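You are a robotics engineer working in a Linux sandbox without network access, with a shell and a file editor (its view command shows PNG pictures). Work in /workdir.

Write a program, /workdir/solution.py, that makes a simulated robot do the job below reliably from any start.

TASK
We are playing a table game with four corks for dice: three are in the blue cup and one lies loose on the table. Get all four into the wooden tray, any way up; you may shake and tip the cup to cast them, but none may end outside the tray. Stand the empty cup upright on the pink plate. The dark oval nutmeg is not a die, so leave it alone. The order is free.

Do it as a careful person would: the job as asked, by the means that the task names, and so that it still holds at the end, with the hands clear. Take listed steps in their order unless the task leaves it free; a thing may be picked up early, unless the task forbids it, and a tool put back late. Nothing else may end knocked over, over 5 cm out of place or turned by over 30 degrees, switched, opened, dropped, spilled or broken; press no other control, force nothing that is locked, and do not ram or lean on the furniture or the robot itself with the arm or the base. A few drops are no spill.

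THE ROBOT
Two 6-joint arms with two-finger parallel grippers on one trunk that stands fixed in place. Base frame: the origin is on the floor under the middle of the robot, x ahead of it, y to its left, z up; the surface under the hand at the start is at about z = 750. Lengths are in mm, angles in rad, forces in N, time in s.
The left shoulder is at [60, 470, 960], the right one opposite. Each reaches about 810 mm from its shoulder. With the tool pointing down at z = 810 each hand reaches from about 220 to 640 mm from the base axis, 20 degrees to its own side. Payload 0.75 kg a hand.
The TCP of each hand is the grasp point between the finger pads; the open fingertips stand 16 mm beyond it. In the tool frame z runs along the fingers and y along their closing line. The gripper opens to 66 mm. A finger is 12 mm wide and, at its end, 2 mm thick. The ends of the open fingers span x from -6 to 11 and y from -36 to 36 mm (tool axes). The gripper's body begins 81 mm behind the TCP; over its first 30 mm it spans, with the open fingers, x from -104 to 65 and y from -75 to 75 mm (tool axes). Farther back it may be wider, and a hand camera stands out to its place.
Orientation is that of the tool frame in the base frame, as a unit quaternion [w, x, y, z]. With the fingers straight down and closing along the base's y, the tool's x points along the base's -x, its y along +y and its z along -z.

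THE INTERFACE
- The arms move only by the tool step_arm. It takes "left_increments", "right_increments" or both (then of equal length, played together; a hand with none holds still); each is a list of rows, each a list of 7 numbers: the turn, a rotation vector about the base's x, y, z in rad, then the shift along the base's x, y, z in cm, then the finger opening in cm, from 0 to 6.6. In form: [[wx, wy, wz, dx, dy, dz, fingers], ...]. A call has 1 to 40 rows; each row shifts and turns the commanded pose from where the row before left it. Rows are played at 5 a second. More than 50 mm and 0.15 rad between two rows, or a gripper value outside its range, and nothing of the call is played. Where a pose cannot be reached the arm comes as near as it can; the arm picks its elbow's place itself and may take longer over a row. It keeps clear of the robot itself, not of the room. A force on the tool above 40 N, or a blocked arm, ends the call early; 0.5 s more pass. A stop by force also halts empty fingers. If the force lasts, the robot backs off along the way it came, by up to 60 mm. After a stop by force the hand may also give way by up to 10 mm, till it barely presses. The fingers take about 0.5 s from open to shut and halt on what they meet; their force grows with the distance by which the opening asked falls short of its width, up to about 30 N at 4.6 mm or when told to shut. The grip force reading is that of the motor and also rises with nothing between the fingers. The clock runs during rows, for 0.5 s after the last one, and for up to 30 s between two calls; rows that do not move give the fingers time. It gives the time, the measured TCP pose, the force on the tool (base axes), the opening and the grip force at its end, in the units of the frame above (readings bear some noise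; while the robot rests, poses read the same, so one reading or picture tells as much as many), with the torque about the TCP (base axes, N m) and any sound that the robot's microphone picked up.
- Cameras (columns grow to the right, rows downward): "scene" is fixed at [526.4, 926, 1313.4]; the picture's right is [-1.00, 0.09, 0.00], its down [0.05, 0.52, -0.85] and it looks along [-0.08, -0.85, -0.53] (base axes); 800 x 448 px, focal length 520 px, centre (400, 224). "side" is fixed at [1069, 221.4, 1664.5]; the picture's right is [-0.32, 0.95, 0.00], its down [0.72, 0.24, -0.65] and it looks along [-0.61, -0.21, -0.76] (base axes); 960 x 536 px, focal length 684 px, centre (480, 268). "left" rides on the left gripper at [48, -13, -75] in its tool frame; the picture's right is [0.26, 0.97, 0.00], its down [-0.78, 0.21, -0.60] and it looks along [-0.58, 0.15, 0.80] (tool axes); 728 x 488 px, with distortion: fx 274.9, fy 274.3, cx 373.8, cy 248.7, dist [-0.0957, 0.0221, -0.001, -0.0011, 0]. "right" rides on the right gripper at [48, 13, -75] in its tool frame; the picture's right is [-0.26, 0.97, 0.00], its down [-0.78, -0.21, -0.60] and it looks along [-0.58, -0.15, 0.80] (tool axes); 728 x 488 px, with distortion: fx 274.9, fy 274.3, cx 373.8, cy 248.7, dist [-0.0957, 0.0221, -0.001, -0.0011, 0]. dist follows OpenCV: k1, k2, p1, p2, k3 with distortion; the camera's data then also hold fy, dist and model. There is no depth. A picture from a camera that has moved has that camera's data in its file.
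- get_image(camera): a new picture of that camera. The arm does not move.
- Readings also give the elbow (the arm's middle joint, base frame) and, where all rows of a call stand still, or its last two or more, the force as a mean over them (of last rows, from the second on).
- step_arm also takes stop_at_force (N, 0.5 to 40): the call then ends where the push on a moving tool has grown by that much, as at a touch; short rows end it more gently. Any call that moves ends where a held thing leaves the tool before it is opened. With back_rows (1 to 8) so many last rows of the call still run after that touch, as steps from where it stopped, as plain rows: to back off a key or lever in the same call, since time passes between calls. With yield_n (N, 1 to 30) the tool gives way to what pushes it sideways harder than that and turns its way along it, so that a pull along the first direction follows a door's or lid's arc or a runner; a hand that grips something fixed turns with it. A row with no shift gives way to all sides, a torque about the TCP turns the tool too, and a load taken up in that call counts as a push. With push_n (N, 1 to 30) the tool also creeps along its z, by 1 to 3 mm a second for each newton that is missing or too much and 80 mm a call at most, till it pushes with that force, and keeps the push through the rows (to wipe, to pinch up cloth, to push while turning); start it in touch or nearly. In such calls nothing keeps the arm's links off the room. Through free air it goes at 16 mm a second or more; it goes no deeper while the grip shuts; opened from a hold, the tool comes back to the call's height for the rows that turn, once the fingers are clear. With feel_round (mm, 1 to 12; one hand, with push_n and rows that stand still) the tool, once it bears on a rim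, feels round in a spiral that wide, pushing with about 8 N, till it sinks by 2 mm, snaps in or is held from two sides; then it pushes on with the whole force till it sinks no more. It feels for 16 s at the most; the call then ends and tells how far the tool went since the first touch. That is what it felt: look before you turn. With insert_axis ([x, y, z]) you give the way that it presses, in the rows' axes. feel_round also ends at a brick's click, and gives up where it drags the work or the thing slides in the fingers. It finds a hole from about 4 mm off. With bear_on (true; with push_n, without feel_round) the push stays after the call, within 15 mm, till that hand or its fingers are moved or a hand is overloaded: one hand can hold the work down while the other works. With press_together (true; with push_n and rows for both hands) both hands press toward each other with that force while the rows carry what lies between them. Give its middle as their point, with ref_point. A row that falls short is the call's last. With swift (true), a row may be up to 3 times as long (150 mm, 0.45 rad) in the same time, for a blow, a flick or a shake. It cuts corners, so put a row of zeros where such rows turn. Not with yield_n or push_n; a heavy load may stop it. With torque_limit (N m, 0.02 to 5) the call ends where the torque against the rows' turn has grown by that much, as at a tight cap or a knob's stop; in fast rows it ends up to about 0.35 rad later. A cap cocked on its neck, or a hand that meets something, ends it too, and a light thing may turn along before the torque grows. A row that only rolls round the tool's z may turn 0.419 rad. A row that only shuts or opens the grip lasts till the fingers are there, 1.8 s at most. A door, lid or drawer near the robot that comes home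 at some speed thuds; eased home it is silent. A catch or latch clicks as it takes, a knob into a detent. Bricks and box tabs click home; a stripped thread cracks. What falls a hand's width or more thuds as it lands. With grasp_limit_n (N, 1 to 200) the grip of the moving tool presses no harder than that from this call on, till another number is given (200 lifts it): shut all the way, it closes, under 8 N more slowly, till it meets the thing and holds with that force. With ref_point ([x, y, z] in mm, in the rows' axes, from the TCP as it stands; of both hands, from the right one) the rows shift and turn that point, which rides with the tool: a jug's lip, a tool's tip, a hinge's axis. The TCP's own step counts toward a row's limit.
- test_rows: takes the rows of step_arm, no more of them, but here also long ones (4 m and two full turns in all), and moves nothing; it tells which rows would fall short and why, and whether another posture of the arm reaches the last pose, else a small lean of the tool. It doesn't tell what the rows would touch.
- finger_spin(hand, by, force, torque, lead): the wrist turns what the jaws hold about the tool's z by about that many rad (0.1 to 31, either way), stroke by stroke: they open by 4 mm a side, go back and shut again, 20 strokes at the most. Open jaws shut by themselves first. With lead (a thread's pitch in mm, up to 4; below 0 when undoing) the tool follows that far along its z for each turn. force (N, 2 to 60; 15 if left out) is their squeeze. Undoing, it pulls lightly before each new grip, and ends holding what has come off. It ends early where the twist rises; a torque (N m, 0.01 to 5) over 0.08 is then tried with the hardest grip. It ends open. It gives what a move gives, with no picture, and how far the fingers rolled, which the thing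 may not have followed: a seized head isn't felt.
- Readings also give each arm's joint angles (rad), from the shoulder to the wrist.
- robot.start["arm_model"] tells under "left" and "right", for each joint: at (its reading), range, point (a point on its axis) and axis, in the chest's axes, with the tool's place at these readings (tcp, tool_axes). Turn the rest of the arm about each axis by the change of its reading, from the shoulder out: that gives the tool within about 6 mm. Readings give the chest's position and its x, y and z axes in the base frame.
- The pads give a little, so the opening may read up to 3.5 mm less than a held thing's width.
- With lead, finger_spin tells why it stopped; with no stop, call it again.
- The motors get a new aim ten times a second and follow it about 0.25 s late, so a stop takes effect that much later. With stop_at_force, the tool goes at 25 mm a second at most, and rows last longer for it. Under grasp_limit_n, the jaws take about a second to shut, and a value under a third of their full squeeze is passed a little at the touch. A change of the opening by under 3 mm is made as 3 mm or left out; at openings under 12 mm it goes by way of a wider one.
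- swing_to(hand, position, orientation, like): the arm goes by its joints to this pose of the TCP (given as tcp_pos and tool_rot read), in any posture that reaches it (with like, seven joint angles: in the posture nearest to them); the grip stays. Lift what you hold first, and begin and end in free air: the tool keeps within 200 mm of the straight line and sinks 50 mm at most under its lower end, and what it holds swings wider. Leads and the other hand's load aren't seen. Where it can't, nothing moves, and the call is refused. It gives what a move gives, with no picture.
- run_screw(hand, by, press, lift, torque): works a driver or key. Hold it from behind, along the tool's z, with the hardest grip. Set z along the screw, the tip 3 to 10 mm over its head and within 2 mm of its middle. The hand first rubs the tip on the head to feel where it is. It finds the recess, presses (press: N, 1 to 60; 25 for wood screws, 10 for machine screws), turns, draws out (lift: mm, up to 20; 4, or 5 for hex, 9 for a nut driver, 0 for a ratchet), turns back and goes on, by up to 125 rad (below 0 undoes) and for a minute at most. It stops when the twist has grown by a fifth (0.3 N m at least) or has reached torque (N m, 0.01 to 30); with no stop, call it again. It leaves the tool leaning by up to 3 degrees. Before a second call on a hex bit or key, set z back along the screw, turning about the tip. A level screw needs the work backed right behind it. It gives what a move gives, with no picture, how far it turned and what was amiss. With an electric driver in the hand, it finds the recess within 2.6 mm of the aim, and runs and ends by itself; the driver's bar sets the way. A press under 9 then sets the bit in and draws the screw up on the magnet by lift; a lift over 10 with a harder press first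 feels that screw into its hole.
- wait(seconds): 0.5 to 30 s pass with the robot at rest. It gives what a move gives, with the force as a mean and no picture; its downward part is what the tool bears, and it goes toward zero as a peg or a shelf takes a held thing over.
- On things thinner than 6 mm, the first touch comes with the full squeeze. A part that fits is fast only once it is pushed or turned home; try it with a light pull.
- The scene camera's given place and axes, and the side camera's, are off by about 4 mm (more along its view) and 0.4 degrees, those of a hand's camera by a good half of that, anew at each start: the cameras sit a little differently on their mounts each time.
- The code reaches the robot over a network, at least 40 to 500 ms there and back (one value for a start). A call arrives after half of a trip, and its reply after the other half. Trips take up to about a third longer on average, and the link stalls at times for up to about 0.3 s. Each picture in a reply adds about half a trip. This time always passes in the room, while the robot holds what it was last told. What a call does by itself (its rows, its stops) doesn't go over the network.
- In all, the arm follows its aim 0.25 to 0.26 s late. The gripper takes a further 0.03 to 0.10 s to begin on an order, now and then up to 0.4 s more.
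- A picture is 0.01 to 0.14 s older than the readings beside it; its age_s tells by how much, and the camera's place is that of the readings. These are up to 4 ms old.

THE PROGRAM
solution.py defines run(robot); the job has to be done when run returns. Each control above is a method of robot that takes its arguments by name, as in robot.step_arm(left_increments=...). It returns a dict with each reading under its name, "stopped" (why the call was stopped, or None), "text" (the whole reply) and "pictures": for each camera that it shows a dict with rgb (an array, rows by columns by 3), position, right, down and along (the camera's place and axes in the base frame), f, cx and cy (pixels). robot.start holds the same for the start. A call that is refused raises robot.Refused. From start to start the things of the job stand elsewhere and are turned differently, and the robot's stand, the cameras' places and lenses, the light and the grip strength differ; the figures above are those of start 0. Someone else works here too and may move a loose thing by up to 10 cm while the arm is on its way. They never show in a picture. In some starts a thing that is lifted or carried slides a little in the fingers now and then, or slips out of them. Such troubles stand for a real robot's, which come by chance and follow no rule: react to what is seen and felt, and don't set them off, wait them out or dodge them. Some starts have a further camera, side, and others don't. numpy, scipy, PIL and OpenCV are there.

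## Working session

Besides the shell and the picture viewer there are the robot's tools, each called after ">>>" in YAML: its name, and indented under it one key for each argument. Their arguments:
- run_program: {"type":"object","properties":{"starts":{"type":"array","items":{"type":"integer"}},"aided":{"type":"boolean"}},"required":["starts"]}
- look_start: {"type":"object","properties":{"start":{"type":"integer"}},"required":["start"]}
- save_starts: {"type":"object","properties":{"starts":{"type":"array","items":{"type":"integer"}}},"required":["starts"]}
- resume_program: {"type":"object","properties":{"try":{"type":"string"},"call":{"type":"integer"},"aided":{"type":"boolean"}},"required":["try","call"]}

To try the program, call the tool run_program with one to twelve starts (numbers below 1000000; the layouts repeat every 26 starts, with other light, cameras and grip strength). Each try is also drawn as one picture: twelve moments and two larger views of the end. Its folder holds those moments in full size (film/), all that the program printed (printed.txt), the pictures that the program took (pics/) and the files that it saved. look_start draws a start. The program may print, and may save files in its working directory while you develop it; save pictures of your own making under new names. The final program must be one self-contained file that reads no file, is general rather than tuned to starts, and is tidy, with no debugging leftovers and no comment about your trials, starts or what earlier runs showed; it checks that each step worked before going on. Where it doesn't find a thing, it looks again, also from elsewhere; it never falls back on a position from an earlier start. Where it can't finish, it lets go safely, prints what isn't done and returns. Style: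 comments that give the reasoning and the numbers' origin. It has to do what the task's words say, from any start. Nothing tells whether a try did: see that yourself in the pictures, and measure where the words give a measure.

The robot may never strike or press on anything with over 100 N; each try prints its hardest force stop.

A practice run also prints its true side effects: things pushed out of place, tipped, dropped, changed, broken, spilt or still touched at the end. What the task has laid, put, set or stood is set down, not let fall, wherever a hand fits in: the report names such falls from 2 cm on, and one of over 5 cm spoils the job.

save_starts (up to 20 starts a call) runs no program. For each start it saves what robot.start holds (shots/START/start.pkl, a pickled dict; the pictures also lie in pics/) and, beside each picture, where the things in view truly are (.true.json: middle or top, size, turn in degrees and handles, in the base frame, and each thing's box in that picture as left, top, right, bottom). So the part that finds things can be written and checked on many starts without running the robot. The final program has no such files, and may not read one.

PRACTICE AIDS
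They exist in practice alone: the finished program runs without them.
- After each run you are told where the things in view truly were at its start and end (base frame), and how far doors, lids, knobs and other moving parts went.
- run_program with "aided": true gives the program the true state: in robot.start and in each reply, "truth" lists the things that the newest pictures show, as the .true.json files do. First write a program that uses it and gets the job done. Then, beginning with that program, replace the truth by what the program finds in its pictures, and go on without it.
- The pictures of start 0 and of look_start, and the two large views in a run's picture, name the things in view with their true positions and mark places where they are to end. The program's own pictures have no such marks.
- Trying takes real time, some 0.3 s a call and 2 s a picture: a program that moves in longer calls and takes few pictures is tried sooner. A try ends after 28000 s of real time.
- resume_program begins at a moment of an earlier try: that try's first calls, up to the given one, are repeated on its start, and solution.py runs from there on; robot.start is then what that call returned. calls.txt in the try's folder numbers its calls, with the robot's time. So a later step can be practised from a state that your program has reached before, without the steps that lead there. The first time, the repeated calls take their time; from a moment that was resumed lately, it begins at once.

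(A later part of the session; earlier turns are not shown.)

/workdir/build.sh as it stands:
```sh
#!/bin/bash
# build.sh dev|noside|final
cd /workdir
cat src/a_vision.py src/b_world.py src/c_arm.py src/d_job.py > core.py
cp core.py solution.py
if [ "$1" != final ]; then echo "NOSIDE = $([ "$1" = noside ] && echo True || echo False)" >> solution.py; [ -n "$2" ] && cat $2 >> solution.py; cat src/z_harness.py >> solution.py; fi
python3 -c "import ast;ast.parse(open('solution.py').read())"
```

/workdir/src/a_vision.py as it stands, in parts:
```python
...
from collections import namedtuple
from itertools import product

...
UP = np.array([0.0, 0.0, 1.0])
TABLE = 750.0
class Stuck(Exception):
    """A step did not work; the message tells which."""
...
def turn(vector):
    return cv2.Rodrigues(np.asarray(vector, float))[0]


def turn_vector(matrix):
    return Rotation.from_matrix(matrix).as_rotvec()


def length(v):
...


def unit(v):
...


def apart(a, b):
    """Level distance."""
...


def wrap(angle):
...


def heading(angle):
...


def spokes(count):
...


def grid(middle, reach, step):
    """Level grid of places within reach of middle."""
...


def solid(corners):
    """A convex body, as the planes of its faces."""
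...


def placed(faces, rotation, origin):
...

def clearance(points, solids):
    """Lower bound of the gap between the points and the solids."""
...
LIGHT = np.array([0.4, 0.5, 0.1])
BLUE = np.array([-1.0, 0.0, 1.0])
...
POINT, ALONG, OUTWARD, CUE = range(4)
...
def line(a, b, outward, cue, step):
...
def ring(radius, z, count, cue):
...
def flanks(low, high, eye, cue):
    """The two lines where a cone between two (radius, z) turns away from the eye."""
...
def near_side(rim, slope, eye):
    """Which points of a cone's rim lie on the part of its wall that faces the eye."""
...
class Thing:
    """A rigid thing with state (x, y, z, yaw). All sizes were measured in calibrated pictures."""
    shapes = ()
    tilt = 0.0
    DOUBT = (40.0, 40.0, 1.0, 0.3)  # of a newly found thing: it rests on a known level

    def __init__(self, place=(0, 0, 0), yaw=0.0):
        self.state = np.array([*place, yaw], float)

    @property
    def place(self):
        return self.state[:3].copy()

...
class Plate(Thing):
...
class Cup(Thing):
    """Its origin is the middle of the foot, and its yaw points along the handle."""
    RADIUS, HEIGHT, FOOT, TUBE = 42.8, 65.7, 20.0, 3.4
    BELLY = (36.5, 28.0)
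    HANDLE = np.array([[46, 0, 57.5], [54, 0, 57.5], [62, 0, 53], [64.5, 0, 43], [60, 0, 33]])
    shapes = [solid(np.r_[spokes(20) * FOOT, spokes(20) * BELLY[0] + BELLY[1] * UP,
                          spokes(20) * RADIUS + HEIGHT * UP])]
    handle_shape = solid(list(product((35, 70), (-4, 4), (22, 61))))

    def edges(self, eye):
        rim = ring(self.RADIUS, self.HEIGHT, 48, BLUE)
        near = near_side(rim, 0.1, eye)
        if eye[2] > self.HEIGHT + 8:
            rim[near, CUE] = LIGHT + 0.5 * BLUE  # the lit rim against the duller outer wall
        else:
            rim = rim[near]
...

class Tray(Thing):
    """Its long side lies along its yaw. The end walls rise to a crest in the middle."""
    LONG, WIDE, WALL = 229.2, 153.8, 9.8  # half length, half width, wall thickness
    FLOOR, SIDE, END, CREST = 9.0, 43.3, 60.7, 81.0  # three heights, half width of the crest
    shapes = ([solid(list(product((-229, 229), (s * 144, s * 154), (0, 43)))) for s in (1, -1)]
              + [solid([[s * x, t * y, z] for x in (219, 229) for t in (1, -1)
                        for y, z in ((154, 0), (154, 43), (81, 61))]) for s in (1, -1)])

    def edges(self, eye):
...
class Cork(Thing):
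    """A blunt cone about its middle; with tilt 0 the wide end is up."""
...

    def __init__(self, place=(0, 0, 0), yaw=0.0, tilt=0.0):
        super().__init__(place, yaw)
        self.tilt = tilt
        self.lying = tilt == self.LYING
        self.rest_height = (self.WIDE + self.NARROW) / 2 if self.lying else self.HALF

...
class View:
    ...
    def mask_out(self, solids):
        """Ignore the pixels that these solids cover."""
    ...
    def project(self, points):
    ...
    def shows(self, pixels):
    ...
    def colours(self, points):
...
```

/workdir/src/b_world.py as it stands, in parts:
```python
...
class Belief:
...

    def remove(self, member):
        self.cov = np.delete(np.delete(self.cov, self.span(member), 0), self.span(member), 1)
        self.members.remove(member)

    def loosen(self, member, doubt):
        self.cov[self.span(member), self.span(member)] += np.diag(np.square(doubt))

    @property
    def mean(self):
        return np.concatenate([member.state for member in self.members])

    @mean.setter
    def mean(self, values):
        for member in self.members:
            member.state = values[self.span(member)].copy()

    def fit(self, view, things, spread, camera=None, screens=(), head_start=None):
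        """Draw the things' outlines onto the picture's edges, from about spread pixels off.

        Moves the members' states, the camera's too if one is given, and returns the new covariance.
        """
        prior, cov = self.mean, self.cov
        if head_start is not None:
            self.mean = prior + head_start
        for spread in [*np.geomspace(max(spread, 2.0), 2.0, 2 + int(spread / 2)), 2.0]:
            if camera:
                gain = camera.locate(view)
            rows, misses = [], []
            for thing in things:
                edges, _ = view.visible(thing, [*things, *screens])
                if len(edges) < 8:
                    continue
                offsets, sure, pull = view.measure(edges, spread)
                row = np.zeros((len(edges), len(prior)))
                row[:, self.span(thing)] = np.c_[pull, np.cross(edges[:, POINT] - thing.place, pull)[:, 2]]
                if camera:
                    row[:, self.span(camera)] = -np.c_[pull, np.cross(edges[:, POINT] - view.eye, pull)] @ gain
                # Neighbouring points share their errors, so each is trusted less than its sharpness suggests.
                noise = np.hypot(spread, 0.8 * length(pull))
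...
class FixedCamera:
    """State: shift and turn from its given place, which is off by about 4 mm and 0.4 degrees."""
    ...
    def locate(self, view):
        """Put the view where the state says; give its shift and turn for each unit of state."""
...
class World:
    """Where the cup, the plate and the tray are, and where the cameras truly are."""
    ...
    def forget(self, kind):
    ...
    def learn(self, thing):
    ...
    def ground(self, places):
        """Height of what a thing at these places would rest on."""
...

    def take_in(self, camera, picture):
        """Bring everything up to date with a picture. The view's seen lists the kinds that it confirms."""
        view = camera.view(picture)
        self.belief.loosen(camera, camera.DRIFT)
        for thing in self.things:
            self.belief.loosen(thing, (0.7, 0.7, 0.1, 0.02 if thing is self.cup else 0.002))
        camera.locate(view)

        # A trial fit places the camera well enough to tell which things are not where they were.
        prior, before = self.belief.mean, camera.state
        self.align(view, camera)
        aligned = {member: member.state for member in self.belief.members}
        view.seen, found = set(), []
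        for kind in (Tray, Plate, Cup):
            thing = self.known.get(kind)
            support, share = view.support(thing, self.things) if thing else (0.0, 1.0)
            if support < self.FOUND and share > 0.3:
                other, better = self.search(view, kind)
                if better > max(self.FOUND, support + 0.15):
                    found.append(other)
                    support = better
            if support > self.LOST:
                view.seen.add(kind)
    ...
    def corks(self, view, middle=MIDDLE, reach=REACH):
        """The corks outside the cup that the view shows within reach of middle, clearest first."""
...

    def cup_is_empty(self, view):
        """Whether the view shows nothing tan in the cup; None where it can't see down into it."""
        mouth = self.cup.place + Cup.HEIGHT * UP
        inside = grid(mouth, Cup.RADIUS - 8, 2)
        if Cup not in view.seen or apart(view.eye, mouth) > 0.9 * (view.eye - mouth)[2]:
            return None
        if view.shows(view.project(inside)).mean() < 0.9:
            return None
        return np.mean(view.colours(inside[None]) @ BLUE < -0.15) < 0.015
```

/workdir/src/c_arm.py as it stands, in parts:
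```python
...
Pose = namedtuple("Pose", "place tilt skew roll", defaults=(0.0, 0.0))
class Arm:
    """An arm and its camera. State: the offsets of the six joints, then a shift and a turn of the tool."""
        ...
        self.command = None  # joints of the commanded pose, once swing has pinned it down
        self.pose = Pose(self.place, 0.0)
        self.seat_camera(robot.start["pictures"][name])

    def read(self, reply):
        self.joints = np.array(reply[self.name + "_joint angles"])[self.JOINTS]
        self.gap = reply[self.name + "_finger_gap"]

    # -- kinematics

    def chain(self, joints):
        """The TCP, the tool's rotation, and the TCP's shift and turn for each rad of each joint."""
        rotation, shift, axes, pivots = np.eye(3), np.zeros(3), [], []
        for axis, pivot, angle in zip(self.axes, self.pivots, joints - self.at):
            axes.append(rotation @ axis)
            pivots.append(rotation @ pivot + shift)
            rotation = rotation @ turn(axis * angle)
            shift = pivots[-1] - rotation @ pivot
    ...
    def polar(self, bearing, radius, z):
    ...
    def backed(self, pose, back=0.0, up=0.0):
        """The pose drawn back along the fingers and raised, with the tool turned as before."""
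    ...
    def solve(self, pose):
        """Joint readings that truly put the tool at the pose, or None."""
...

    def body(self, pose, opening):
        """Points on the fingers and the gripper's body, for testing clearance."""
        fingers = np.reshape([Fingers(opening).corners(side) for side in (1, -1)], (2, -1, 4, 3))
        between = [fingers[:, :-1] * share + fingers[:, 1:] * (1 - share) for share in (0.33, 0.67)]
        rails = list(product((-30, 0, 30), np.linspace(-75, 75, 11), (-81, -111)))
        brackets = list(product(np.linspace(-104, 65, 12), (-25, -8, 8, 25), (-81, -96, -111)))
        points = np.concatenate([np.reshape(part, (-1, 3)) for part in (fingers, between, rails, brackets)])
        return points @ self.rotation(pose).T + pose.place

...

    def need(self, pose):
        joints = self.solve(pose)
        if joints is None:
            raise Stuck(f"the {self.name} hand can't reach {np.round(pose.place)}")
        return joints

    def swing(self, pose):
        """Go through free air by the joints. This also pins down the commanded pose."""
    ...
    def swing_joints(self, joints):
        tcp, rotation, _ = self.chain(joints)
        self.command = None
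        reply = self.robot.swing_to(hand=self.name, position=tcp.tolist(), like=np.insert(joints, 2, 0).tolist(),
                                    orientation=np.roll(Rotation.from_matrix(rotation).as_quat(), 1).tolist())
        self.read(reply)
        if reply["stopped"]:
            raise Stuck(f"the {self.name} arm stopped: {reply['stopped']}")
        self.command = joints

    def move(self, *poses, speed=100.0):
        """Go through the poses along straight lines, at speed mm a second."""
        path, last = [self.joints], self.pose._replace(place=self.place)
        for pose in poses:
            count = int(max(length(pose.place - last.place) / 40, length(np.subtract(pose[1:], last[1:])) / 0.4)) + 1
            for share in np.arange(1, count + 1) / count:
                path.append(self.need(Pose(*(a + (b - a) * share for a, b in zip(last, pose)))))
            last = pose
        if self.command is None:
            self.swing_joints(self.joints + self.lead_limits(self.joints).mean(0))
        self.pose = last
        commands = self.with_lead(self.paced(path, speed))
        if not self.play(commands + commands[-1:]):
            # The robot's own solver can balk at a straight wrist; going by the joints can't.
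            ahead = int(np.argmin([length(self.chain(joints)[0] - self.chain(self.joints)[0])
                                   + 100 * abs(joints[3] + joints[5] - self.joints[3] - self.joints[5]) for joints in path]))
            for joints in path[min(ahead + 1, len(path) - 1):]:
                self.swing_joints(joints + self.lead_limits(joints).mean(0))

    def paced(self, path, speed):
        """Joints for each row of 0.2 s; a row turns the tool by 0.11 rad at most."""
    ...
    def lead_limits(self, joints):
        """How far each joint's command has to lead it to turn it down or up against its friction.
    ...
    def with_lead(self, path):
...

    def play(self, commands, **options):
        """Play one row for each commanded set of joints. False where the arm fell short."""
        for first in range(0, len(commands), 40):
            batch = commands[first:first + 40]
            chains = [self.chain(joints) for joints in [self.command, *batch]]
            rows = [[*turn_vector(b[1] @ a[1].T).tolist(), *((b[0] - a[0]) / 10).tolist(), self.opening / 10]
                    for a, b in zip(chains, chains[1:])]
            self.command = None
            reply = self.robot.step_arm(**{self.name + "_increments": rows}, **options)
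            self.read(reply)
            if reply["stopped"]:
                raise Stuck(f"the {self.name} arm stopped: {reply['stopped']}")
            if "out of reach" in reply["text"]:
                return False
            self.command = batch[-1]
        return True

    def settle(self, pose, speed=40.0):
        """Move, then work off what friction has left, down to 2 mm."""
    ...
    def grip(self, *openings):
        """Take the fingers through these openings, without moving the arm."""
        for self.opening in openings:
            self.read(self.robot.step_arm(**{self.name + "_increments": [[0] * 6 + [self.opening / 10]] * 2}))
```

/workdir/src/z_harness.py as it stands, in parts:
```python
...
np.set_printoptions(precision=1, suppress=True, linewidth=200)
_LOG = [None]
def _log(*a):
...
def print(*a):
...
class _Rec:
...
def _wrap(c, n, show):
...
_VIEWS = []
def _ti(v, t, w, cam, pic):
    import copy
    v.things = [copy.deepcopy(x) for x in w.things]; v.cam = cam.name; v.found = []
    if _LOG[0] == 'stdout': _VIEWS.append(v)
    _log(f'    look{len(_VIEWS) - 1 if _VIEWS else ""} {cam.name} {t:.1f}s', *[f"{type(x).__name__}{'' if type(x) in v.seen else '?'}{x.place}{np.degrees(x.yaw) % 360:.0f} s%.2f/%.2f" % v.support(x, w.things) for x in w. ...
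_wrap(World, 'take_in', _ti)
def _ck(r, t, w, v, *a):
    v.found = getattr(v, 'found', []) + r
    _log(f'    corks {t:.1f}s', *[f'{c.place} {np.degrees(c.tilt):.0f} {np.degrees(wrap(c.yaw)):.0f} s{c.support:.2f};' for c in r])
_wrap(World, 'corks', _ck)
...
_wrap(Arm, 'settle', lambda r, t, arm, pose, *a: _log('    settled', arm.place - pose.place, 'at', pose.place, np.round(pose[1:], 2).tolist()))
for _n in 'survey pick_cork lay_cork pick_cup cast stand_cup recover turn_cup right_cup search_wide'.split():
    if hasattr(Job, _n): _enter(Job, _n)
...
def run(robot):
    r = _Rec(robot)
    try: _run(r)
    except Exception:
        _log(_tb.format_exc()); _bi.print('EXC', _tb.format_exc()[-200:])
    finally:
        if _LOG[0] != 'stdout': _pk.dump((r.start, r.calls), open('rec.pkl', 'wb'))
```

View /workdir/v/m.jpg

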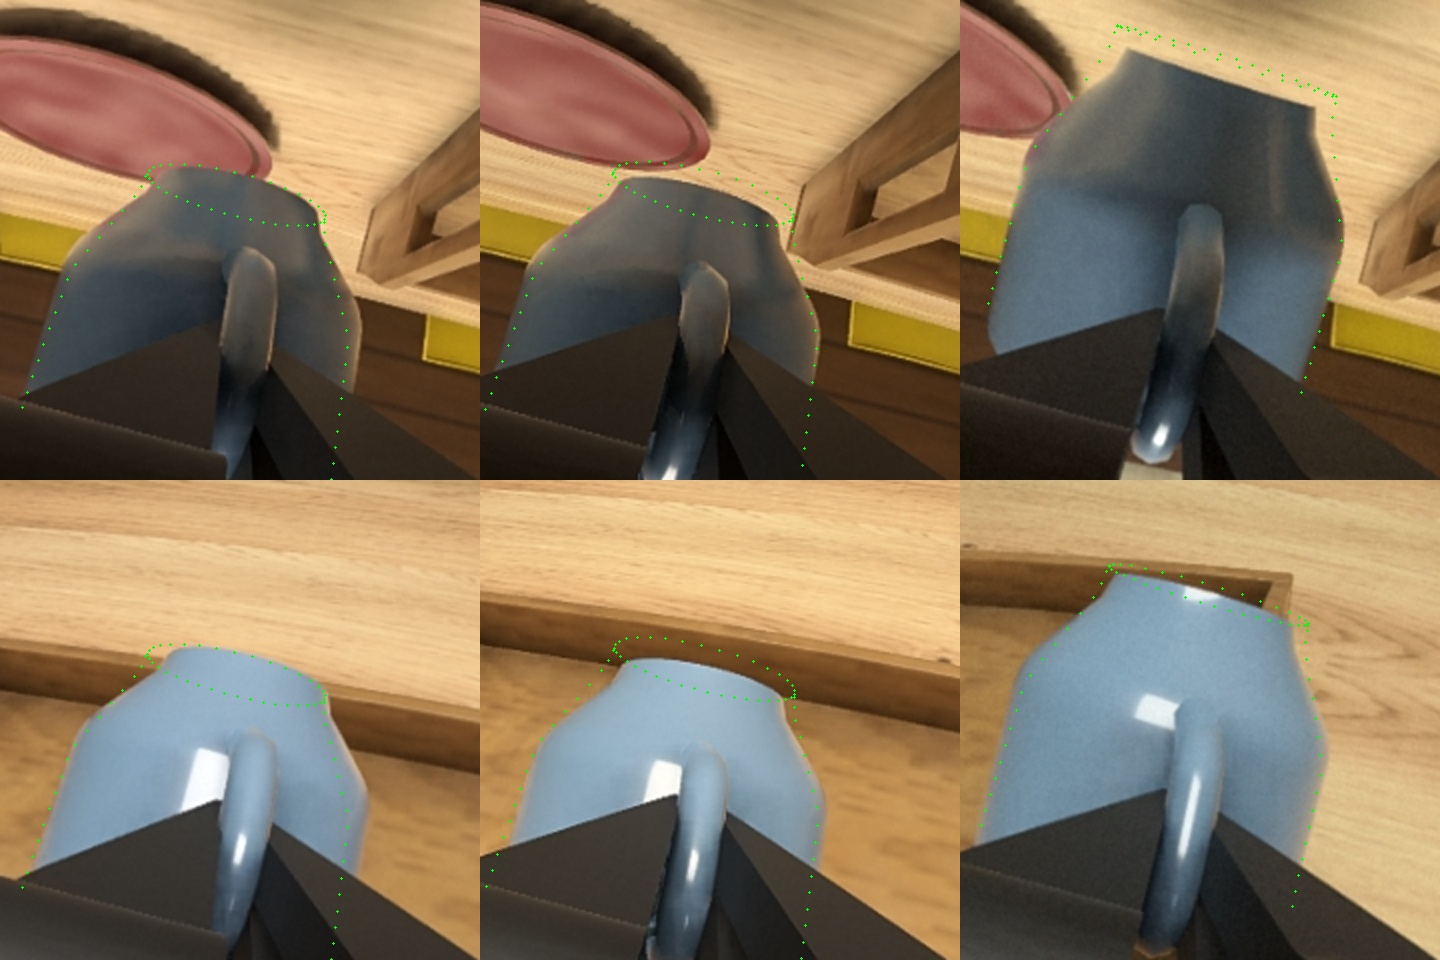

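```bash
cd /workdir && python3 - <<'E'
p='src/a_vision.py'; s=open(p).read()
s=s.replace('''    shapes = ()
    tilt = 0.0
''','''    shapes = ()
''')
s=s.replace('''    def __init__(self, place=(0, 0, 0), yaw=0.0):
        self.state = np.array([*place, yaw], float)
''','''    def __init__(self, place=(0, 0, 0), yaw=0.0, tilt=0.0):
        self.state, self.tilt = np.array([*place, yaw], float), tilt
''')
s=s.replace('''        super().__init__(place, yaw)
        self.tilt = tilt
''','''        super().__init__(place, yaw, tilt)
''')
s=s.replace('''    shapes = [solid(np.r_[spokes(20) * FOOT, spokes(20) * BELLY[0] + BELLY[1] * UP,
                          spokes(20) * RADIUS + HEIGHT * UP])]
''','''    CORNERS = np.r_[spokes(20) * FOOT, spokes(20) * BELLY[0] + BELLY[1] * UP, spokes(20) * RADIUS + HEIGHT * UP]
    shapes = [solid(CORNERS)]
''')
s=s.replace('''class Tray(Thing):''','''class HeldCup(Cup):
    """In the air no shadow blurs the foot, which shows best how the cup leans."""
    NECK = (22.0, 7.0)

    def edges(self, eye):
        foot = ring(self.FOOT, 0.0, 60, BLUE - 0.3 * LIGHT)
        foot = foot[near_side(foot, 0.0, eye) == (eye[2] > 0)]
        foot[:, OUTWARD] = -UP
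        return super().edges(eye) + [foot] + flanks(self.NECK, self.BELLY, eye, BLUE - 0.3 * LIGHT)


class Tray(Thing):''')
open(p,'w').write(s)

p='src/b_world.py'; s=open(p).read()
s=s.replace("def take_in(self, camera, picture):","def take_in(self, camera, picture, held_cup=None):")
s=s.replace('''        camera.locate(view)

        # A trial fit''','''        camera.locate(view)
        if held_cup:
            view.mask_out(held_cup.solids())

        # A trial fit''')
s=s.replace("        for kind in (Tray, Plate, Cup):\n            thing = self.known.get(kind)","        for kind in (Tray, Plate) if held_cup else (Tray, Plate, Cup):\n            thing = self.known.get(kind)")
a=s.index('    def cup_is_empty')
s=s[:a]+'''    def cup_is_empty(self, view):
        """Whether the view shows nothing tan in the cup; None where it can't tell."""
        if Cup not in view.seen:
            return None
        mouth = self.cup.place + Cup.HEIGHT * UP
        inside = grid(mouth, Cup.RADIUS - 8, 2)
        slant = np.arctan2(apart(view.eye, mouth), (view.eye - mouth)[2])
        if slant > 1.1 or view.shows(view.project(inside)).mean() < 0.9:
            return None
        if np.mean(view.colours(inside[None]) @ BLUE < -0.15) > 0.015:
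            return False
        return True if slant < 0.6 else None  # from 0.7 on the rim can hide a cork on the bottom

'''
open(p,'w').write(s)

p='src/c_arm.py'; s=open(p).read()
s=s.replace('''        reply = self.robot.swing_to(hand=self.name, position=tcp.tolist(), like=np.insert(joints, 2, 0).tolist(),
                                    orientation=np.roll(Rotation.from_matrix(rotation).as_quat(), 1).tolist())
        self.read(reply)
        if reply["stopped"]:
            raise Stuck(f"the {self.name} arm stopped: {reply['stopped']}")
''','''        self.call(self.robot.swing_to, hand=self.name, position=tcp.tolist(), like=np.insert(joints, 2, 0).tolist(),
                  orientation=np.roll(Rotation.from_matrix(rotation).as_quat(), 1).tolist())
''')
s=s.replace('''            reply = self.robot.step_arm(**{self.name + "_increments": rows}, **options)
            self.read(reply)
            if reply["stopped"]:
                raise Stuck(f"the {self.name} arm stopped: {reply['stopped']}")
            if "out of reach" in reply["text"]:
''','''            if "out of reach" in self.call(self.robot.step_arm, **{self.name + "_increments": rows}):
''')
s=s.replace("def play(self, commands, **options):","def play(self, commands):")
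s=s.replace('''    def need(self, pose):''','''    def call(self, control, **arguments):
        try:
            reply = control(**arguments)
        except self.robot.Refused as refusal:
            raise Stuck(f"the {self.name} arm refused: {refusal}") from refusal
        self.read(reply)
        if reply["stopped"]:
            self.command = None
            raise Stuck(reply["stopped"])
        return reply["text"]

    def need(self, pose):''')
s=s.replace('''            self.read(self.robot.step_arm(**{self.name + "_increments": [[0] * 6 + [self.opening / 10]] * 2}))''','''            self.call(self.robot.step_arm, **{self.name + "_increments": [[0] * 6 + [self.opening / 10]] * 2})''')
# keep the pose right after an interrupted move
s=s.replace('''        path, last = [self.joints], self.pose._replace(place=self.place)
        for pose in poses:
            count = int(max(length(pose.place - last.place) / 40, length(np.subtract(pose[1:], last[1:])) / 0.4)) + 1
            for share in np.arange(1, count + 1) / count:
                path.append(self.need(Pose(*(a + (b - a) * share for a, b in zip(last, pose)))))
            last = pose
        if self.command is None:
            self.swing_joints(self.joints + self.lead_limits(self.joints).mean(0))
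        self.pose = last
        commands = self.with_lead(self.paced(path, speed))
        if not self.play(commands + commands[-1:]):
            # The robot's own solver can balk at a straight wrist; going by the joints can't.
            ahead = int(np.argmin([length(self.chain(joints)[0] - self.chain(self.joints)[0])
                                   + 100 * abs(joints[3] + joints[5] - self.joints[3] - self.joints[5]) for joints in path]))
            for joints in path[min(ahead + 1, len(path) - 1):]:
                self.swing_joints(joints + self.lead_limits(joints).mean(0))
''','''        stations = [self.pose._replace(place=self.place)]
        for pose in poses:
            last = stations[-1]
            count = int(max(length(pose.place - last.place) / 40, length(np.subtract(pose[1:], last[1:])) / 0.3)) + 1
            stations += [Pose(*(a + (b - a) * k / count for a, b in zip(last, pose))) for k in range(1, count + 1)]
        path = [self.joints, *map(self.need, stations[1:])]
        if self.command is None:
            self.swing_joints(self.joints + self.lead_limits(self.joints).mean(0))
        commands = self.with_lead(self.paced(path, speed))
        try:
            if not self.play(commands + commands[-1:]):
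                # The robot's own solver can balk at a straight wrist; going by the joints can't.
                for joints in path[min(self.progress(path) + 1, len(path) - 1):]:
                    self.swing_joints(joints + self.lead_limits(joints).mean(0))
        except Stuck:
            self.pose = stations[self.progress(path)]
            raise
        self.pose = stations[-1]

    def progress(self, path):
        """Index of the joints in the path that put the tool nearest to where it is."""
        tcp, rotation, _ = self.chain(self.joints)
        return int(np.argmin([length(there - tcp) + 200 * length(turn_vector(turned @ rotation.T))
                              for there, turned, _ in map(self.chain, path)]))
''')
s=s.replace('''        points = np.concatenate([np.reshape(part, (-1, 3)) for part in (fingers, between, rails, brackets)])''','''        wrist = list(product((-35, 0, 35), (-35, 0, 35), (-140, -170, -200, -230)))
        points = np.concatenate([np.reshape(part, (-1, 3)) for part in (fingers, between, rails, brackets, wrist)])''')
s=s.replace('''    def body(self, pose, opening):''','''    def reaches(self, *poses):
        return all(self.solve(pose) is not None for pose in poses)

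    def body(self, pose, opening):''')
open(p,'w').write(s)
E
cat > src/d_job.py <<'E'

# ---------------------------------------------------------------- the job

class Job:
    # The stand that bears the arms; its front edge overhangs the table.
    STAND = solid(list(product((-200, 172), (-610, 610), (775, 835))))
    # Where the handle is pinched, in the cup's frame. Along its top bar the pads bear on two
    # places far apart; across its outer bow they bear on one, about which the cup swivels.
    HOLD = np.array([59.5, 0.0, 58.0])
    # No part of the cup is over 103 from that hold, so it clears the tray however it sags.
    CARRY = TABLE + Tray.END + 103 + 12
    OPENING = 44.0  # leaves 11 on each side of a cork
    ATTEMPTS = 16  # two steps do the job; the rest are for mishaps

    def __init__(self, robot):
        self.robot = robot
        self.arms = self.left, self.right = Arm(robot, "left"), Arm(robot, "right")
        self.fixed = [FixedCamera(name, picture) for name, picture in robot.start["pictures"].items()
                      if name not in ("left", "right")]
        self.world = World([*self.arms, *self.fixed])
        self.corks, self.empty, self.seen = [], None, set()  # what the last survey showed
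        self.on_table = []  # places where something has stood, so the table is known to be there
        self.active = None  # the arm that is out over the table
        self.upright_tilt = None  # while the cup is held: the tool's tilt that keeps it upright

    # -- looking

    def look(self, camera):
        picture = self.robot.get_image(camera=camera.name)["pictures"][camera.name]
        if self.upright_tilt is None:
            return self.world.take_in(camera, picture)
        if camera is self.active:
            self.gauge_sag(camera, picture)
        return self.world.take_in(camera, picture, self.held_cup(self.active))

    def confirm(self, kind, arm):
        """Look whether the tray or the plate has been moved, and to where."""
        if not any([kind in self.look(camera).seen for camera in (*self.fixed, arm)]):
            raise Stuck(f"the {kind.__name__.lower()} is not to be seen")

    def use(self, arm):
        """Only one arm at a time is out; the other waits high above the stand's edge."""
        for other in self.arms:
            if other is not arm and self.active in (None, other):
                other.swing(Pose(other.polar(0.0, 270, 1080), 0.0))
        self.active = arm

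    def overlook(self, arm, place, height, least_tilt):
        """Look at a place from that height, as steeply as the arm's reach and least_tilt allow."""
        self.use(arm)
        for tilt in np.arange(least_tilt, 1.0, 0.1):
            # The part of the picture that the fingers leave free is centred 0.3 ahead of their line.
            camera = turn([0, np.pi - tilt, 0]) @ arm.seat[0]
            radius = apart(place, arm.shoulder) - height * np.tan(tilt + 0.3) - camera[0]
            pose = Pose(arm.polar(arm.bearing(place), max(radius, 300), TABLE + height - camera[2]), tilt)
            if arm.reaches(pose):
                break
        arm.swing(pose)
        if arm.opening < 66:
            arm.grip(66)
        return self.look(arm)

    def viewpoints(self):
        """Arguments for overlook: first the tray and the cup, then the table from all round."""
        def where(kind):
            return self.world.known[kind].place if kind in self.world.known else World.MIDDLE

        yield self.left, where(Tray), 330, 0.4
        yield self.left, where(Cup), 300, 0.3
        yield self.right, where(Cup), 300, 0.1
        for end in (-110, 110) if self.world.tray else ():
            yield self.left, where(Tray) + end * heading(self.world.tray.yaw), 250, 0.2
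        for arm, side in ((self.left, -1), (self.right, 1)):
            for bearing, radius in ((0.9, 520), (1.2, 650), (0.75, 760), (0.3, 450), (0.3, 700)):
                yield arm, arm.polar(side * bearing, radius, TABLE), 280, 0.2

    def survey(self):
        """Look the table over till the next step is plain. Gives that step, or None."""
        self.corks, self.empty, self.seen = [], None, set()
        for camera in self.fixed:
            self.look(camera)
        for count, viewpoint in enumerate(self.viewpoints()):
            view = self.overlook(*viewpoint)
            self.seen |= view.seen
            for cork in self.world.corks(view):
                if all(apart(cork.place, other.place) > 16 for other in self.corks):
                    self.corks.append(cork)
            empty = self.world.cup_is_empty(view)
            self.empty = self.empty if empty is None else empty
            self.on_table += [self.world.known[kind].place for kind in view.seen - {Handle}]
            step = count and self.next_step(4.0)
            if step or not self.undone():
                return step
        return self.next_step(-6.0)  # as a last resort the fingers may brush what a cork lies against

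    # -- deciding

    def loose_corks(self):
        return [cork for cork in self.corks if not self.world.tray or self.world.tray.room(cork.place) < 0]

    def cup_on_plate(self):
        # The plate's flat well has a radius of 60 and the cup's foot one of 20.
        return {Cup, Plate} <= self.seen and apart(self.world.cup.place, self.world.plate.place) < 35

    def undone(self):
        inside = len(self.corks) - len(self.loose_corks())
        checks = [(inside >= 4, f"only {inside} of the 4 corks are seen in the tray"),
                  (not self.loose_corks(), "a cork lies outside the tray"),
                  (self.empty, "the cup is not seen to be empty"),
                  (self.cup_on_plate(), "the cup is not seen upright on the plate")]
        return [text for done, text in checks if not done]

    def next_step(self, room):
        """The left arm does what it can, as only it reaches over the tray; the right one helps out."""
        if Tray not in self.seen:
            return None
        for arm in self.arms:
            for cork in self.loose_corks():  # corks first, so that the cup's moves can't knock them about
                if plan := self.plan_cork(arm, cork, room):
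                    return partial(self.move_cork, arm, cork, *plan)
            if {Cup, Handle, Plate} <= self.seen and self.empty is not None:
                # Half a roll tips the cup by twice the tool's tilt, and corks slide out from 1.9 on.
                if not self.empty and arm is self.left and (tilt := self.plan_cup(arm, (1.2, 1.05), room)):
                    return partial(self.move_cup, arm, tilt, True)
                if not self.cup_on_plate() and (tilt := self.plan_cup(arm, (1.2, 0.9, 0.6, 0.3, 0.1), room, True)):
                    return partial(self.move_cup, arm, tilt, False)
        return None

    def obstacles(self, *but):
        solids = [self.STAND]
        for thing in self.world.things + self.corks:
            if thing not in but:
                solids += thing.solids()
                if thing is self.world.cup:
                    solids.append(placed(Cup.handle_shape, thing.rotation, thing.place))
        return solids

    def free_spots(self, radius):
        """Places on the table with that much room, where both arms come nearest first."""
        spots = grid(World.MIDDLE, 300, 15)
        table = solid(np.reshape(np.array(self.on_table)[:, None] + list(product((-20, 20), repeat=3)), (-1, 3)))
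        obstacles = self.obstacles()
        return [spot for spot in sorted(spots, key=lambda spot: max(apart(spot, arm.shoulder) for arm in self.arms))
                if clearance(spot[None], [table]) < 0 and clearance(grid(spot + 12 * UP, radius, 5), obstacles) > 0]

    # -- the loose corks

    def cork_grasp(self, arm, cork, yaw, tilt):
        """The cork's middle lies between the pads, with the fingertips 2 or more above the ground."""
        rotation = turn(UP * yaw) @ turn([0, np.pi - tilt, 0])
        place = cork.place - rotation @ [2.5, 0, 7]
        lowest = (place + rotation @ [10, 0, 16])[2] - (cork.place[2] - cork.rest_height)
        place -= rotation[:, 2] * max(0.0, 2 - lowest) / np.cos(tilt)
        return Pose(place, tilt, wrap(yaw - arm.bearing(place)))

    def plan_cork(self, arm, cork, least_room):
        """The yaw and tilt of the roomiest grasp within reach, or None."""
        bearing, obstacles, plans = arm.bearing(cork.place), self.obstacles(cork), []
        skews = wrap(cork.yaw - bearing + np.arange(4) * np.pi / 2) if cork.lying else np.linspace(-1.2, 1.2, 9)
        for skew, tilt in product(skews[np.abs(skews) < 1.7], (0.15, 0.3, 0.45, 0.6, 0.75, 0.9)):
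            grasp = self.cork_grasp(arm, cork, bearing + skew, tilt)
            poses = [arm.backed(grasp, *way) for way in ((0, 0), (40, 0), (110, 0), (0, 40), (0, 105))]
            room = clearance(np.concatenate([arm.body(pose, self.OPENING) for pose in poses]), obstacles)
            if room > least_room:
                plans.append((min(room, 15) - 4 * abs(skew) - 10 * abs(tilt - 0.45), bearing + skew, tilt, poses))
        for _, yaw, tilt, poses in sorted(plans, key=lambda plan: -plan[0]):
            # The wrist stays bent, so that the forearm doesn't spin on the way.
            if all(joints is not None and joints[4] > 0.2 for joints in map(arm.solve, poses)):
                return yaw, tilt
        return None

    def move_cork(self, arm, cork, yaw, tilt):
        self.use(arm)
        self.corks.remove(cork)
        grasp = self.pick_cork(arm, cork, yaw, tilt)
        try:
            self.lay_cork(arm, grasp)
        except Stuck:
            if arm.holding:
                arm.move(arm.backed(grasp, 0, 105), grasp)
            raise

    def pick_cork(self, arm, cork, yaw, tilt):
        grasp = self.cork_grasp(arm, cork, yaw, tilt)
        arm.swing(arm.backed(grasp, 110, 50))
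        arm.opening = self.OPENING
        for back in (110, 40, 0):
            (arm.move if back else arm.settle)(arm.backed(grasp, back))
            found = self.world.corks(self.look(arm), cork.place, 20)
            if not found:
                raise Stuck("the cork is not where it was seen")
            cork = min(found, key=lambda other: apart(other.place, cork.place))
            grasp = self.cork_grasp(arm, cork, yaw, tilt)
        if length(grasp.place - arm.place) > 3.5:
            arm.settle(grasp)
        arm.grip(0)
        if not 12 < arm.gap < 32:
            raise Stuck("the fingers missed the cork")
        return grasp

    def cork_release(self, arm, grasp):
        """Where to set the cork down: in the tray, or else where the other arm can take it on."""
        tray, obstacles = self.world.tray, self.obstacles()
        spots = grid(tray.place + Tray.FLOOR * UP, 260, 15)
        spots = sorted(spots[(tray.room(spots) > 60) & (apart(spots, arm.shoulder) < 680)],
                       key=lambda spot: apart(spot, grasp.place) + apart(spot, arm.shoulder))
        height = grasp.place[2] - self.world.ground(grasp.place) + 2
        for spot in spots + (self.free_spots(45) if arm is self.right else []):
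            release = Pose(spot + height * UP, max(grasp.tilt, 0.45))
            if clearance(arm.body(release, self.OPENING), obstacles) > 12 and arm.reaches(arm.backed(release, 0, 100)):
                return release
        raise Stuck("no free spot for the cork is within reach")

    def lay_cork(self, arm, grasp):
        arm.move(arm.backed(grasp, 0, 105))  # the corks in the cup stand up to 88 high
        self.confirm(Tray, arm)
        arm.move(arm.backed(self.cork_release(arm, grasp), 0, 100))
        self.confirm(Tray, arm)
        release = self.cork_release(arm, grasp)
        if not arm.holding:
            raise Stuck("the cork slipped from the fingers")
        arm.move(arm.backed(release, 0, 100), release, speed=70)
        arm.grip(40)
        arm.move(arm.backed(release, 40, 10), arm.backed(release, 80, 90))

    # -- the cup

    def cup_grasp(self, arm, place, yaw, tilt):
        tcp = place + turn(UP * yaw) @ self.HOLD
        return Pose(tcp, tilt, wrap(yaw + np.pi - arm.bearing(tcp)))

    def cup_release(self, arm, spots, tilt):
        """The pose that stands the cup on the first spot that is free and within reach, or None."""
        obstacles = self.obstacles(self.world.cup, self.world.plate)
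        for spot in spots:
            # A cup that is still to be cast gets its handle turned toward the left arm.
            yaw = (arm if self.empty else self.left).bearing(spot) + np.pi
            pose = self.cup_grasp(arm, spot, yaw, tilt)
            if (clearance(np.r_[arm.body(pose, self.OPENING), Cup.CORNERS + spot], obstacles) > 4
                    and arm.reaches(pose, arm.backed(pose, 0, 40))):
                return pose
        return None

    def plate_spots(self):
        middle = self.world.plate.place + Plate.WELL * UP
        return sorted(grid(middle, 25, 8), key=lambda spot: apart(spot, middle))

    def plan_cup(self, arm, tilts, least_room, for_plate=False):
        """The first of these tilts with which the hand gets at the handle, or None."""
        cup = self.world.cup
        for tilt in tilts:
            grasp = self.cup_grasp(arm, cup.place, cup.yaw, tilt)
            poses = [arm.backed(grasp, *way) for way in ((0, 0), (45, 20), (90, 45), (0, 60))]
            room = clearance(np.concatenate([arm.body(pose, self.OPENING) for pose in poses]), self.obstacles(cup))
            if room > least_room and arm.reaches(*poses):
                if not for_plate or self.cup_release(arm, self.plate_spots(), tilt):
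                    return tilt
        return None

    def move_cup(self, arm, tilt, cast):
        self.use(arm)
        home = self.pick_cup(arm, tilt)
        try:
            self.lift_cup(arm)
            if cast:
                self.cast(arm)
            self.stand_cup(arm, lambda: self.plate_spots() + self.free_spots(60))
        except Stuck:
            if arm.holding:
                self.lift_cup(arm)
                self.set_down(arm, self.cup_grasp(arm, home.place, home.yaw, tilt))
            raise

    def pick_cup(self, arm, tilt):
        world = self.world
        grasp = self.cup_grasp(arm, world.cup.place, world.cup.yaw, tilt)
        arm.swing(arm.backed(grasp, 90, 90))
        arm.opening = self.OPENING
        for back, up in ((90, 45), (45, 20), (0, 0)):
            (arm.move if back else arm.settle)(arm.backed(grasp, back, up))
            before = world.cup.place
            if Cup not in self.look(arm).seen or apart(world.cup.place, before) > 15:
                raise Stuck("the cup is not where it was seen")
            grasp = self.cup_grasp(arm, world.cup.place, world.cup.yaw, tilt)
        if length(grasp.place - arm.place) > 2.5:
            arm.settle(grasp)
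        arm.grip(14, 0)  # in two goes, so that the fingers meet the handle slowly
        if not arm.holding or arm.gap > 12:
            raise Stuck("the fingers missed the cup's handle")
        cup, self.upright_tilt = world.cup, tilt
        world.forget(Cup)
        return cup

    def held_cup(self, arm, sag=0.0, twist=0.0):
        """The cup as it hangs from the unrolled hand."""
        cup = HeldCup(yaw=arm.bearing(arm.place) + arm.pose.skew + np.pi + twist,
                      tilt=arm.pose.tilt - self.upright_tilt - sag)
        cup.state[:3] = arm.place - cup.rotation @ self.HOLD
        return cup

    def gauge_sag(self, arm, picture):
        """Find how far the cup has swivelled between the fingers."""
        view = arm.view(picture)
        arm.locate(view)
        support, sag = max((view.support(self.held_cup(arm, sag, twist))[0], sag)
                           for sag, twist in product(np.arange(-20, 30) * 0.04, (-0.05, 0.0, 0.05)))
        if support > World.LOST and abs(sag) > 0.1:  # less than that is the fit's own error
            self.upright_tilt += sag

    def upright(self, arm, place):
        """The pose with the TCP at place that keeps the held cup upright, as far as the wrist allows."""
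        return Pose(place, min(self.upright_tilt, 1.6))

    def lift_cup(self, arm):
        start = arm.pose._replace(place=arm.place)
        if start.place[2] < self.CARRY - 60 and not start.roll:
            arm.move(arm.backed(start, 0, 25), speed=40)
            self.look(arm)
        high = arm.polar(arm.bearing(start.place), min(apart(start.place, arm.shoulder), 680), self.CARRY)
        arm.move(self.upright(arm, high), speed=60)
        self.look(arm)

    def cast_pose(self, arm):
        """Where to roll the cup over: as low as clears the tray, and aimed at its middle."""
        tray = self.world.tray
        places = grid(tray.place, 220, 10)
        ahead = unit((places - arm.shoulder) * [1, 1, 0])
        # The corks come to rest about 20 ahead of the TCP and 30 to 130 to its left.
        landing = places + 20 * ahead + 75 * np.cross(UP, ahead)
        cost = apart(landing, tray.place) + 5 * np.maximum(apart(places, arm.shoulder) - 670, 0)
        best = np.argmin(cost + 5 * np.maximum(85 - tray.room(places + self.HOLD[0] * ahead), 0))
        if tray.room(landing[best]) < 40:
            raise Stuck("the tray is out of reach")
        cup, obstacles = self.held_cup(arm), self.obstacles()
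        corners = (Cup.CORNERS @ cup.rotation.T + cup.place - arm.place) @ arm.rotation(arm.pose)
        for z in np.arange(self.CARRY - 70, self.CARRY + 30, 5):
            pose = self.upright(arm, np.r_[places[best, :2], z])
            swept = np.concatenate([np.r_[arm.body(rolled, arm.gap), corners @ arm.rotation(rolled).T + pose.place]
                                    for rolled in (pose._replace(roll=roll) for roll in np.linspace(0, -2.8, 12))])
            if clearance(swept, obstacles) > 15 and swept[:, 2].min() > TABLE + Tray.FLOOR + 2 * Cork.HALF + 8:
                break
        return pose

    def cast(self, arm):
        for _ in range(2):
            self.confirm(Tray, arm)
            pose = self.cast_pose(arm)
            arm.move(arm.backed(pose, 0, self.CARRY - pose.place[2]), speed=80)
        tipped = pose._replace(roll=-2.8)  # just short of the wrist's stop
        arm.move(pose, tipped, arm.backed(tipped, 0, self.CARRY - pose.place[2]), speed=80)
        self.empty = True
        self.lift_cup(arm)

    def stand_cup(self, arm, spots):
        """Come in along the arm's line, where the hand's camera keeps the plate in view."""
        for short, up in ((140, 110), (40, 40), (0, 0)):
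            self.confirm(Plate, arm)
            # Beyond a tilt of 1.33 the camera under the hand would come within 15 of the table.
            release = self.cup_release(arm, spots(), min(self.upright_tilt, 1.33))
            if not release:
                raise Stuck("no free spot for the cup is within reach")
            if short:
                place = release.place - short * heading(arm.bearing(release.place)) + up * UP
                arm.move(self.upright(arm, place)._replace(skew=release.skew))
        self.set_down(arm, release)

    def set_down(self, arm, release):
        """Land the cup on the lowest edge of its foot, rock it level about that edge, and let go."""
        cup = Cup(yaw=arm.bearing(release.place) + release.skew + np.pi)
        cup.state[:3] = release.place - cup.rotation @ self.HOLD
        lean = release.tilt - self.upright_tilt
        edge = cup.place + np.sign(lean) * Cup.FOOT * heading(cup.yaw)
        landing = release._replace(place=edge + turn(lean * cup.rotation[:, 1]) @ (release.place - edge))
        arm.move(arm.backed(landing, 0, max(arm.place[2] - landing.place[2] - 15, 20)), speed=60)
        arm.move(landing, arm.backed(release, 0, -1), speed=30)
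        arm.grip(14, 40)
        self.upright_tilt = None
        self.world.learn(cup)
        arm.move(arm.backed(release, 50, 5), arm.backed(release, 110, 90))

    # -- the whole

    def draw_back(self):
        """Open the working hand and raise it clear of everything."""
        arm, self.upright_tilt = self.active, None
        if arm and arm.place[2] < self.CARRY + 20:
            if arm.opening < 40:
                arm.grip(40)
            here = arm.pose._replace(place=arm.place)
            arm.move(arm.backed(here, 35, 15), arm.backed(here, 60, self.CARRY - here.place[2]))

    def do(self):
        trouble = False
        for _ in range(self.ATTEMPTS):
            try:
                if trouble:
                    self.draw_back()
                step = self.survey()
                if not step:
                    break
                step()
                trouble = False
            except Stuck as stuck:
                print(f"Trying again: {stuck}")
                trouble = True
        try:
            self.draw_back()
            self.use(None)
        except Stuck as stuck:
            print(f"The hands could not be parked: {stuck}")
        print("Not done: " + "; ".join(self.undone()) if self.undone() else "Done.")


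def run(robot):
    Job(robot).do()
E
python3 - <<'E'
p='/workdir/src/a_vision.py'; s=open(p).read()
s=s.replace("from itertools import product","from functools import partial\nfrom itertools import product"); open(p,'w').write(s)
p='/workdir/src/c_arm.py'; s=open(p).read()
s=s.replace('''    # -- kinematics
''','''    @property
    def holding(self):
        return self.opening == 0 and self.gap > 2  # the handle is 7 thick, and the pads give by up to 3.5

    # -- kinematics
'''); open(p,'w').write(s)
p='/workdir/src/z_harness.py'; s=open(p).read()
s=s.replace("def _ti(v, t, w, cam, pic):","_GEO = []\ndef _ti(v, t, w, cam, pic, held=None):")
s=s.replace("    if _LOG[0] == 'stdout': _VIEWS.append(v)\n","    if _LOG[0] == 'stdout': _VIEWS.append(v)\n    v.geo = dict(call=len(_R[0].calls) - 1, cam=cam.name, eye=v.eye, axes=v.axes, free=np.packbits(v.free), things=[(type(x).__name__, x.state.copy(), x.tilt) for x in w.things], seen=[k.__name__ for k in v.seen], corks=None); _GEO.append(v.geo)\n")
s=s.replace("    v.found = getattr(v, 'found', []) + r\n","    v.found = getattr(v, 'found', []) + r; v.geo['corks'] = a\n")
s=s.replace("look{len(_VIEWS) - 1 if _VIEWS else \"\"}","look{len(_GEO) - 1}")
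s=s.replace("    r = _Rec(robot)\n","    r = _R[0] = _Rec(robot)\n").replace("_LOG = [None]","_LOG = [None]; _R = [None]")
s=s.replace("_pk.dump((r.start, r.calls), open('rec.pkl', 'wb'))","_pk.dump((r.start, r.calls, _GEO), open('rec.pkl', 'wb'))")
s=s.replace("'survey pick_cork lay_cork pick_cup cast stand_cup recover turn_cup right_cup search_wide'","'survey pick_cork lay_cork pick_cup lift_cup cast stand_cup set_down draw_back right_cup'")
s=s.replace("for _n in 'survey","""def _gs(r, t, j, arm, pic):
    v = arm.view(pic); arm.locate(v)
    b = max((v.support(j.held_cup(arm, sag, tw))[0], sag, tw) for sag, tw in product(np.arange(-4, 5) * 0.04, (-0.05, 0.0, 0.05)))
    _log(f'    sag {t:.1f}s upright {j.upright_tilt:.2f} best s%.2f rest %.2f tw %.2f' % b)
_wrap(Job, 'gauge_sag', _gs)
for _n in 'survey""")
open(p,'w').write(s)
E
./build.sh noside; df -h /workdir | tail -1; du -sh runs
```

```text
/dev/vda        252G  2.5G   79G   4% /
870M	runs
```

>>> run_program:
  starts: [3,18,4]
  aided: true

```text
start 3: the program ran to its end; ended at 147 s after 104 calls; force stops 0; side effects: none; picture: runs/011_start3/film.png
truly, at the start (base frame, mm): cork middle [303.0, -76.0, 764.0], turned -56.0 degrees; serving tray top [730.0, 250.0, 759.0], turned 57.0 degrees; cork middle [474.0, 35.0, 824.0], turned 45.0 degrees; cork middle [474.0, 35.0, 796.0], turned 45.0 degrees; cork middle [474.0, 35.0, 768.0], turned 45.0 degrees; teacup middle [464.0, 45.0, 783.0], turned 135.0 degrees; side plate middle [467.0, -165.0, 758.0], turned 41.0 degrees; nutmeg middle [462.0, -317.0, 758.0], turned 45.0 degrees
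truly, at the end (base frame, mm): cork middle [594.0, 176.0, 773.0], turned -19.0 degrees; serving tray top [730.0, 250.0, 759.0], turned 57.0 degrees; cork middle [754.0, 266.0, 773.0], turned 99.0 degrees; cork middle [715.0, 226.0, 773.0], turned 159.0 degrees; cork middle [693.0, 202.0, 769.0], turned -2.0 degrees; teacup middle [460.0, -153.0, 790.0], turned 123.0 degrees; side plate middle [467.0, -165.0, 758.0], turned 41.0 degrees; nutmeg middle [462.0, -317.0, 758.0], turned 45.0 degrees
Not done: only 1 of the 4 corks are seen in the tray

start 18: the program ran to its end; ended at 203 s after 102 calls; force stops 0; side effects: none; picture: runs/011_start18/film.png
truly, at the start (base frame, mm): cork middle [381.0, -128.0, 764.0], turned 107.0 degrees; serving tray top [663.0, 168.0, 759.0], turned 37.0 degrees; cork middle [403.0, -35.0, 824.0], turned 45.0 degrees; cork middle [403.0, -35.0, 796.0], turned 45.0 degrees; cork middle [403.0, -35.0, 768.0], turned 45.0 degrees; teacup middle [394.0, -26.0, 783.0], turned 135.0 degrees; side plate middle [454.0, -226.0, 758.0], turned 144.0 degrees; nutmeg middle [391.0, -388.0, 758.0], turned 45.0 degrees; wooden tray middle [663.0, 168.0, 781.0], turned 37.0 degrees
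truly, at the end (base frame, mm): cork middle [513.0, 153.0, 773.0], turned 135.0 degrees; serving tray top [663.0, 168.0, 759.0], turned 37.0 degrees; cork middle [684.0, 183.0, 769.0], turned 79.0 degrees; cork middle [685.0, 152.0, 773.0], turned 131.0 degrees; cork middle [650.0, 158.0, 769.0], turned -49.0 degrees; teacup middle [447.0, -215.0, 790.0], turned 120.0 degrees; side plate middle [454.0, -226.0, 758.0], turned 144.0 degrees; nutmeg middle [391.0, -388.0, 758.0], turned 45.0 degrees
Not done: only 1 of the 4 corks are seen in the tray

start 4: the program ran to its end; ended at 157 s after 102 calls; force stops 0; side effects: none; picture: runs/011_start4/film.png
truly, at the start (base frame, mm): cork middle [329.0, -78.0, 764.0], turned 157.0 degrees; serving tray top [682.0, 130.0, 759.0], turned -140.0 degrees; cork middle [403.0, -35.0, 824.0], turned 45.0 degrees; cork middle [403.0, -35.0, 796.0], turned 45.0 degrees; cork middle [403.0, -35.0, 768.0], turned 45.0 degrees; teacup middle [394.0, -26.0, 783.0], turned 135.0 degrees; side plate middle [478.0, -178.0, 758.0], turned 147.0 degrees; nutmeg middle [391.0, -388.0, 758.0], turned 45.0 degrees; wooden tray middle [682.0, 130.0, 781.0], turned -140.0 degrees
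truly, at the end (base frame, mm): cork middle [533.0, 102.0, 773.0], turned 132.0 degrees; serving tray top [682.0, 130.0, 759.0], turned -140.0 degrees; cork middle [668.0, 179.0, 769.0], turned 25.0 degrees; cork middle [649.0, 146.0, 769.0], turned -156.0 degrees; cork middle [759.0, 117.0, 769.0], turned -26.0 degrees; teacup middle [470.0, -166.0, 790.0], turned 123.0 degrees; side plate middle [478.0, -178.0, 758.0], turned 147.0 degrees; nutmeg middle [391.0, -388.0, 758.0], turned 45.0 degrees
Not done: only 1 of the 4 corks are seen in the tray
```

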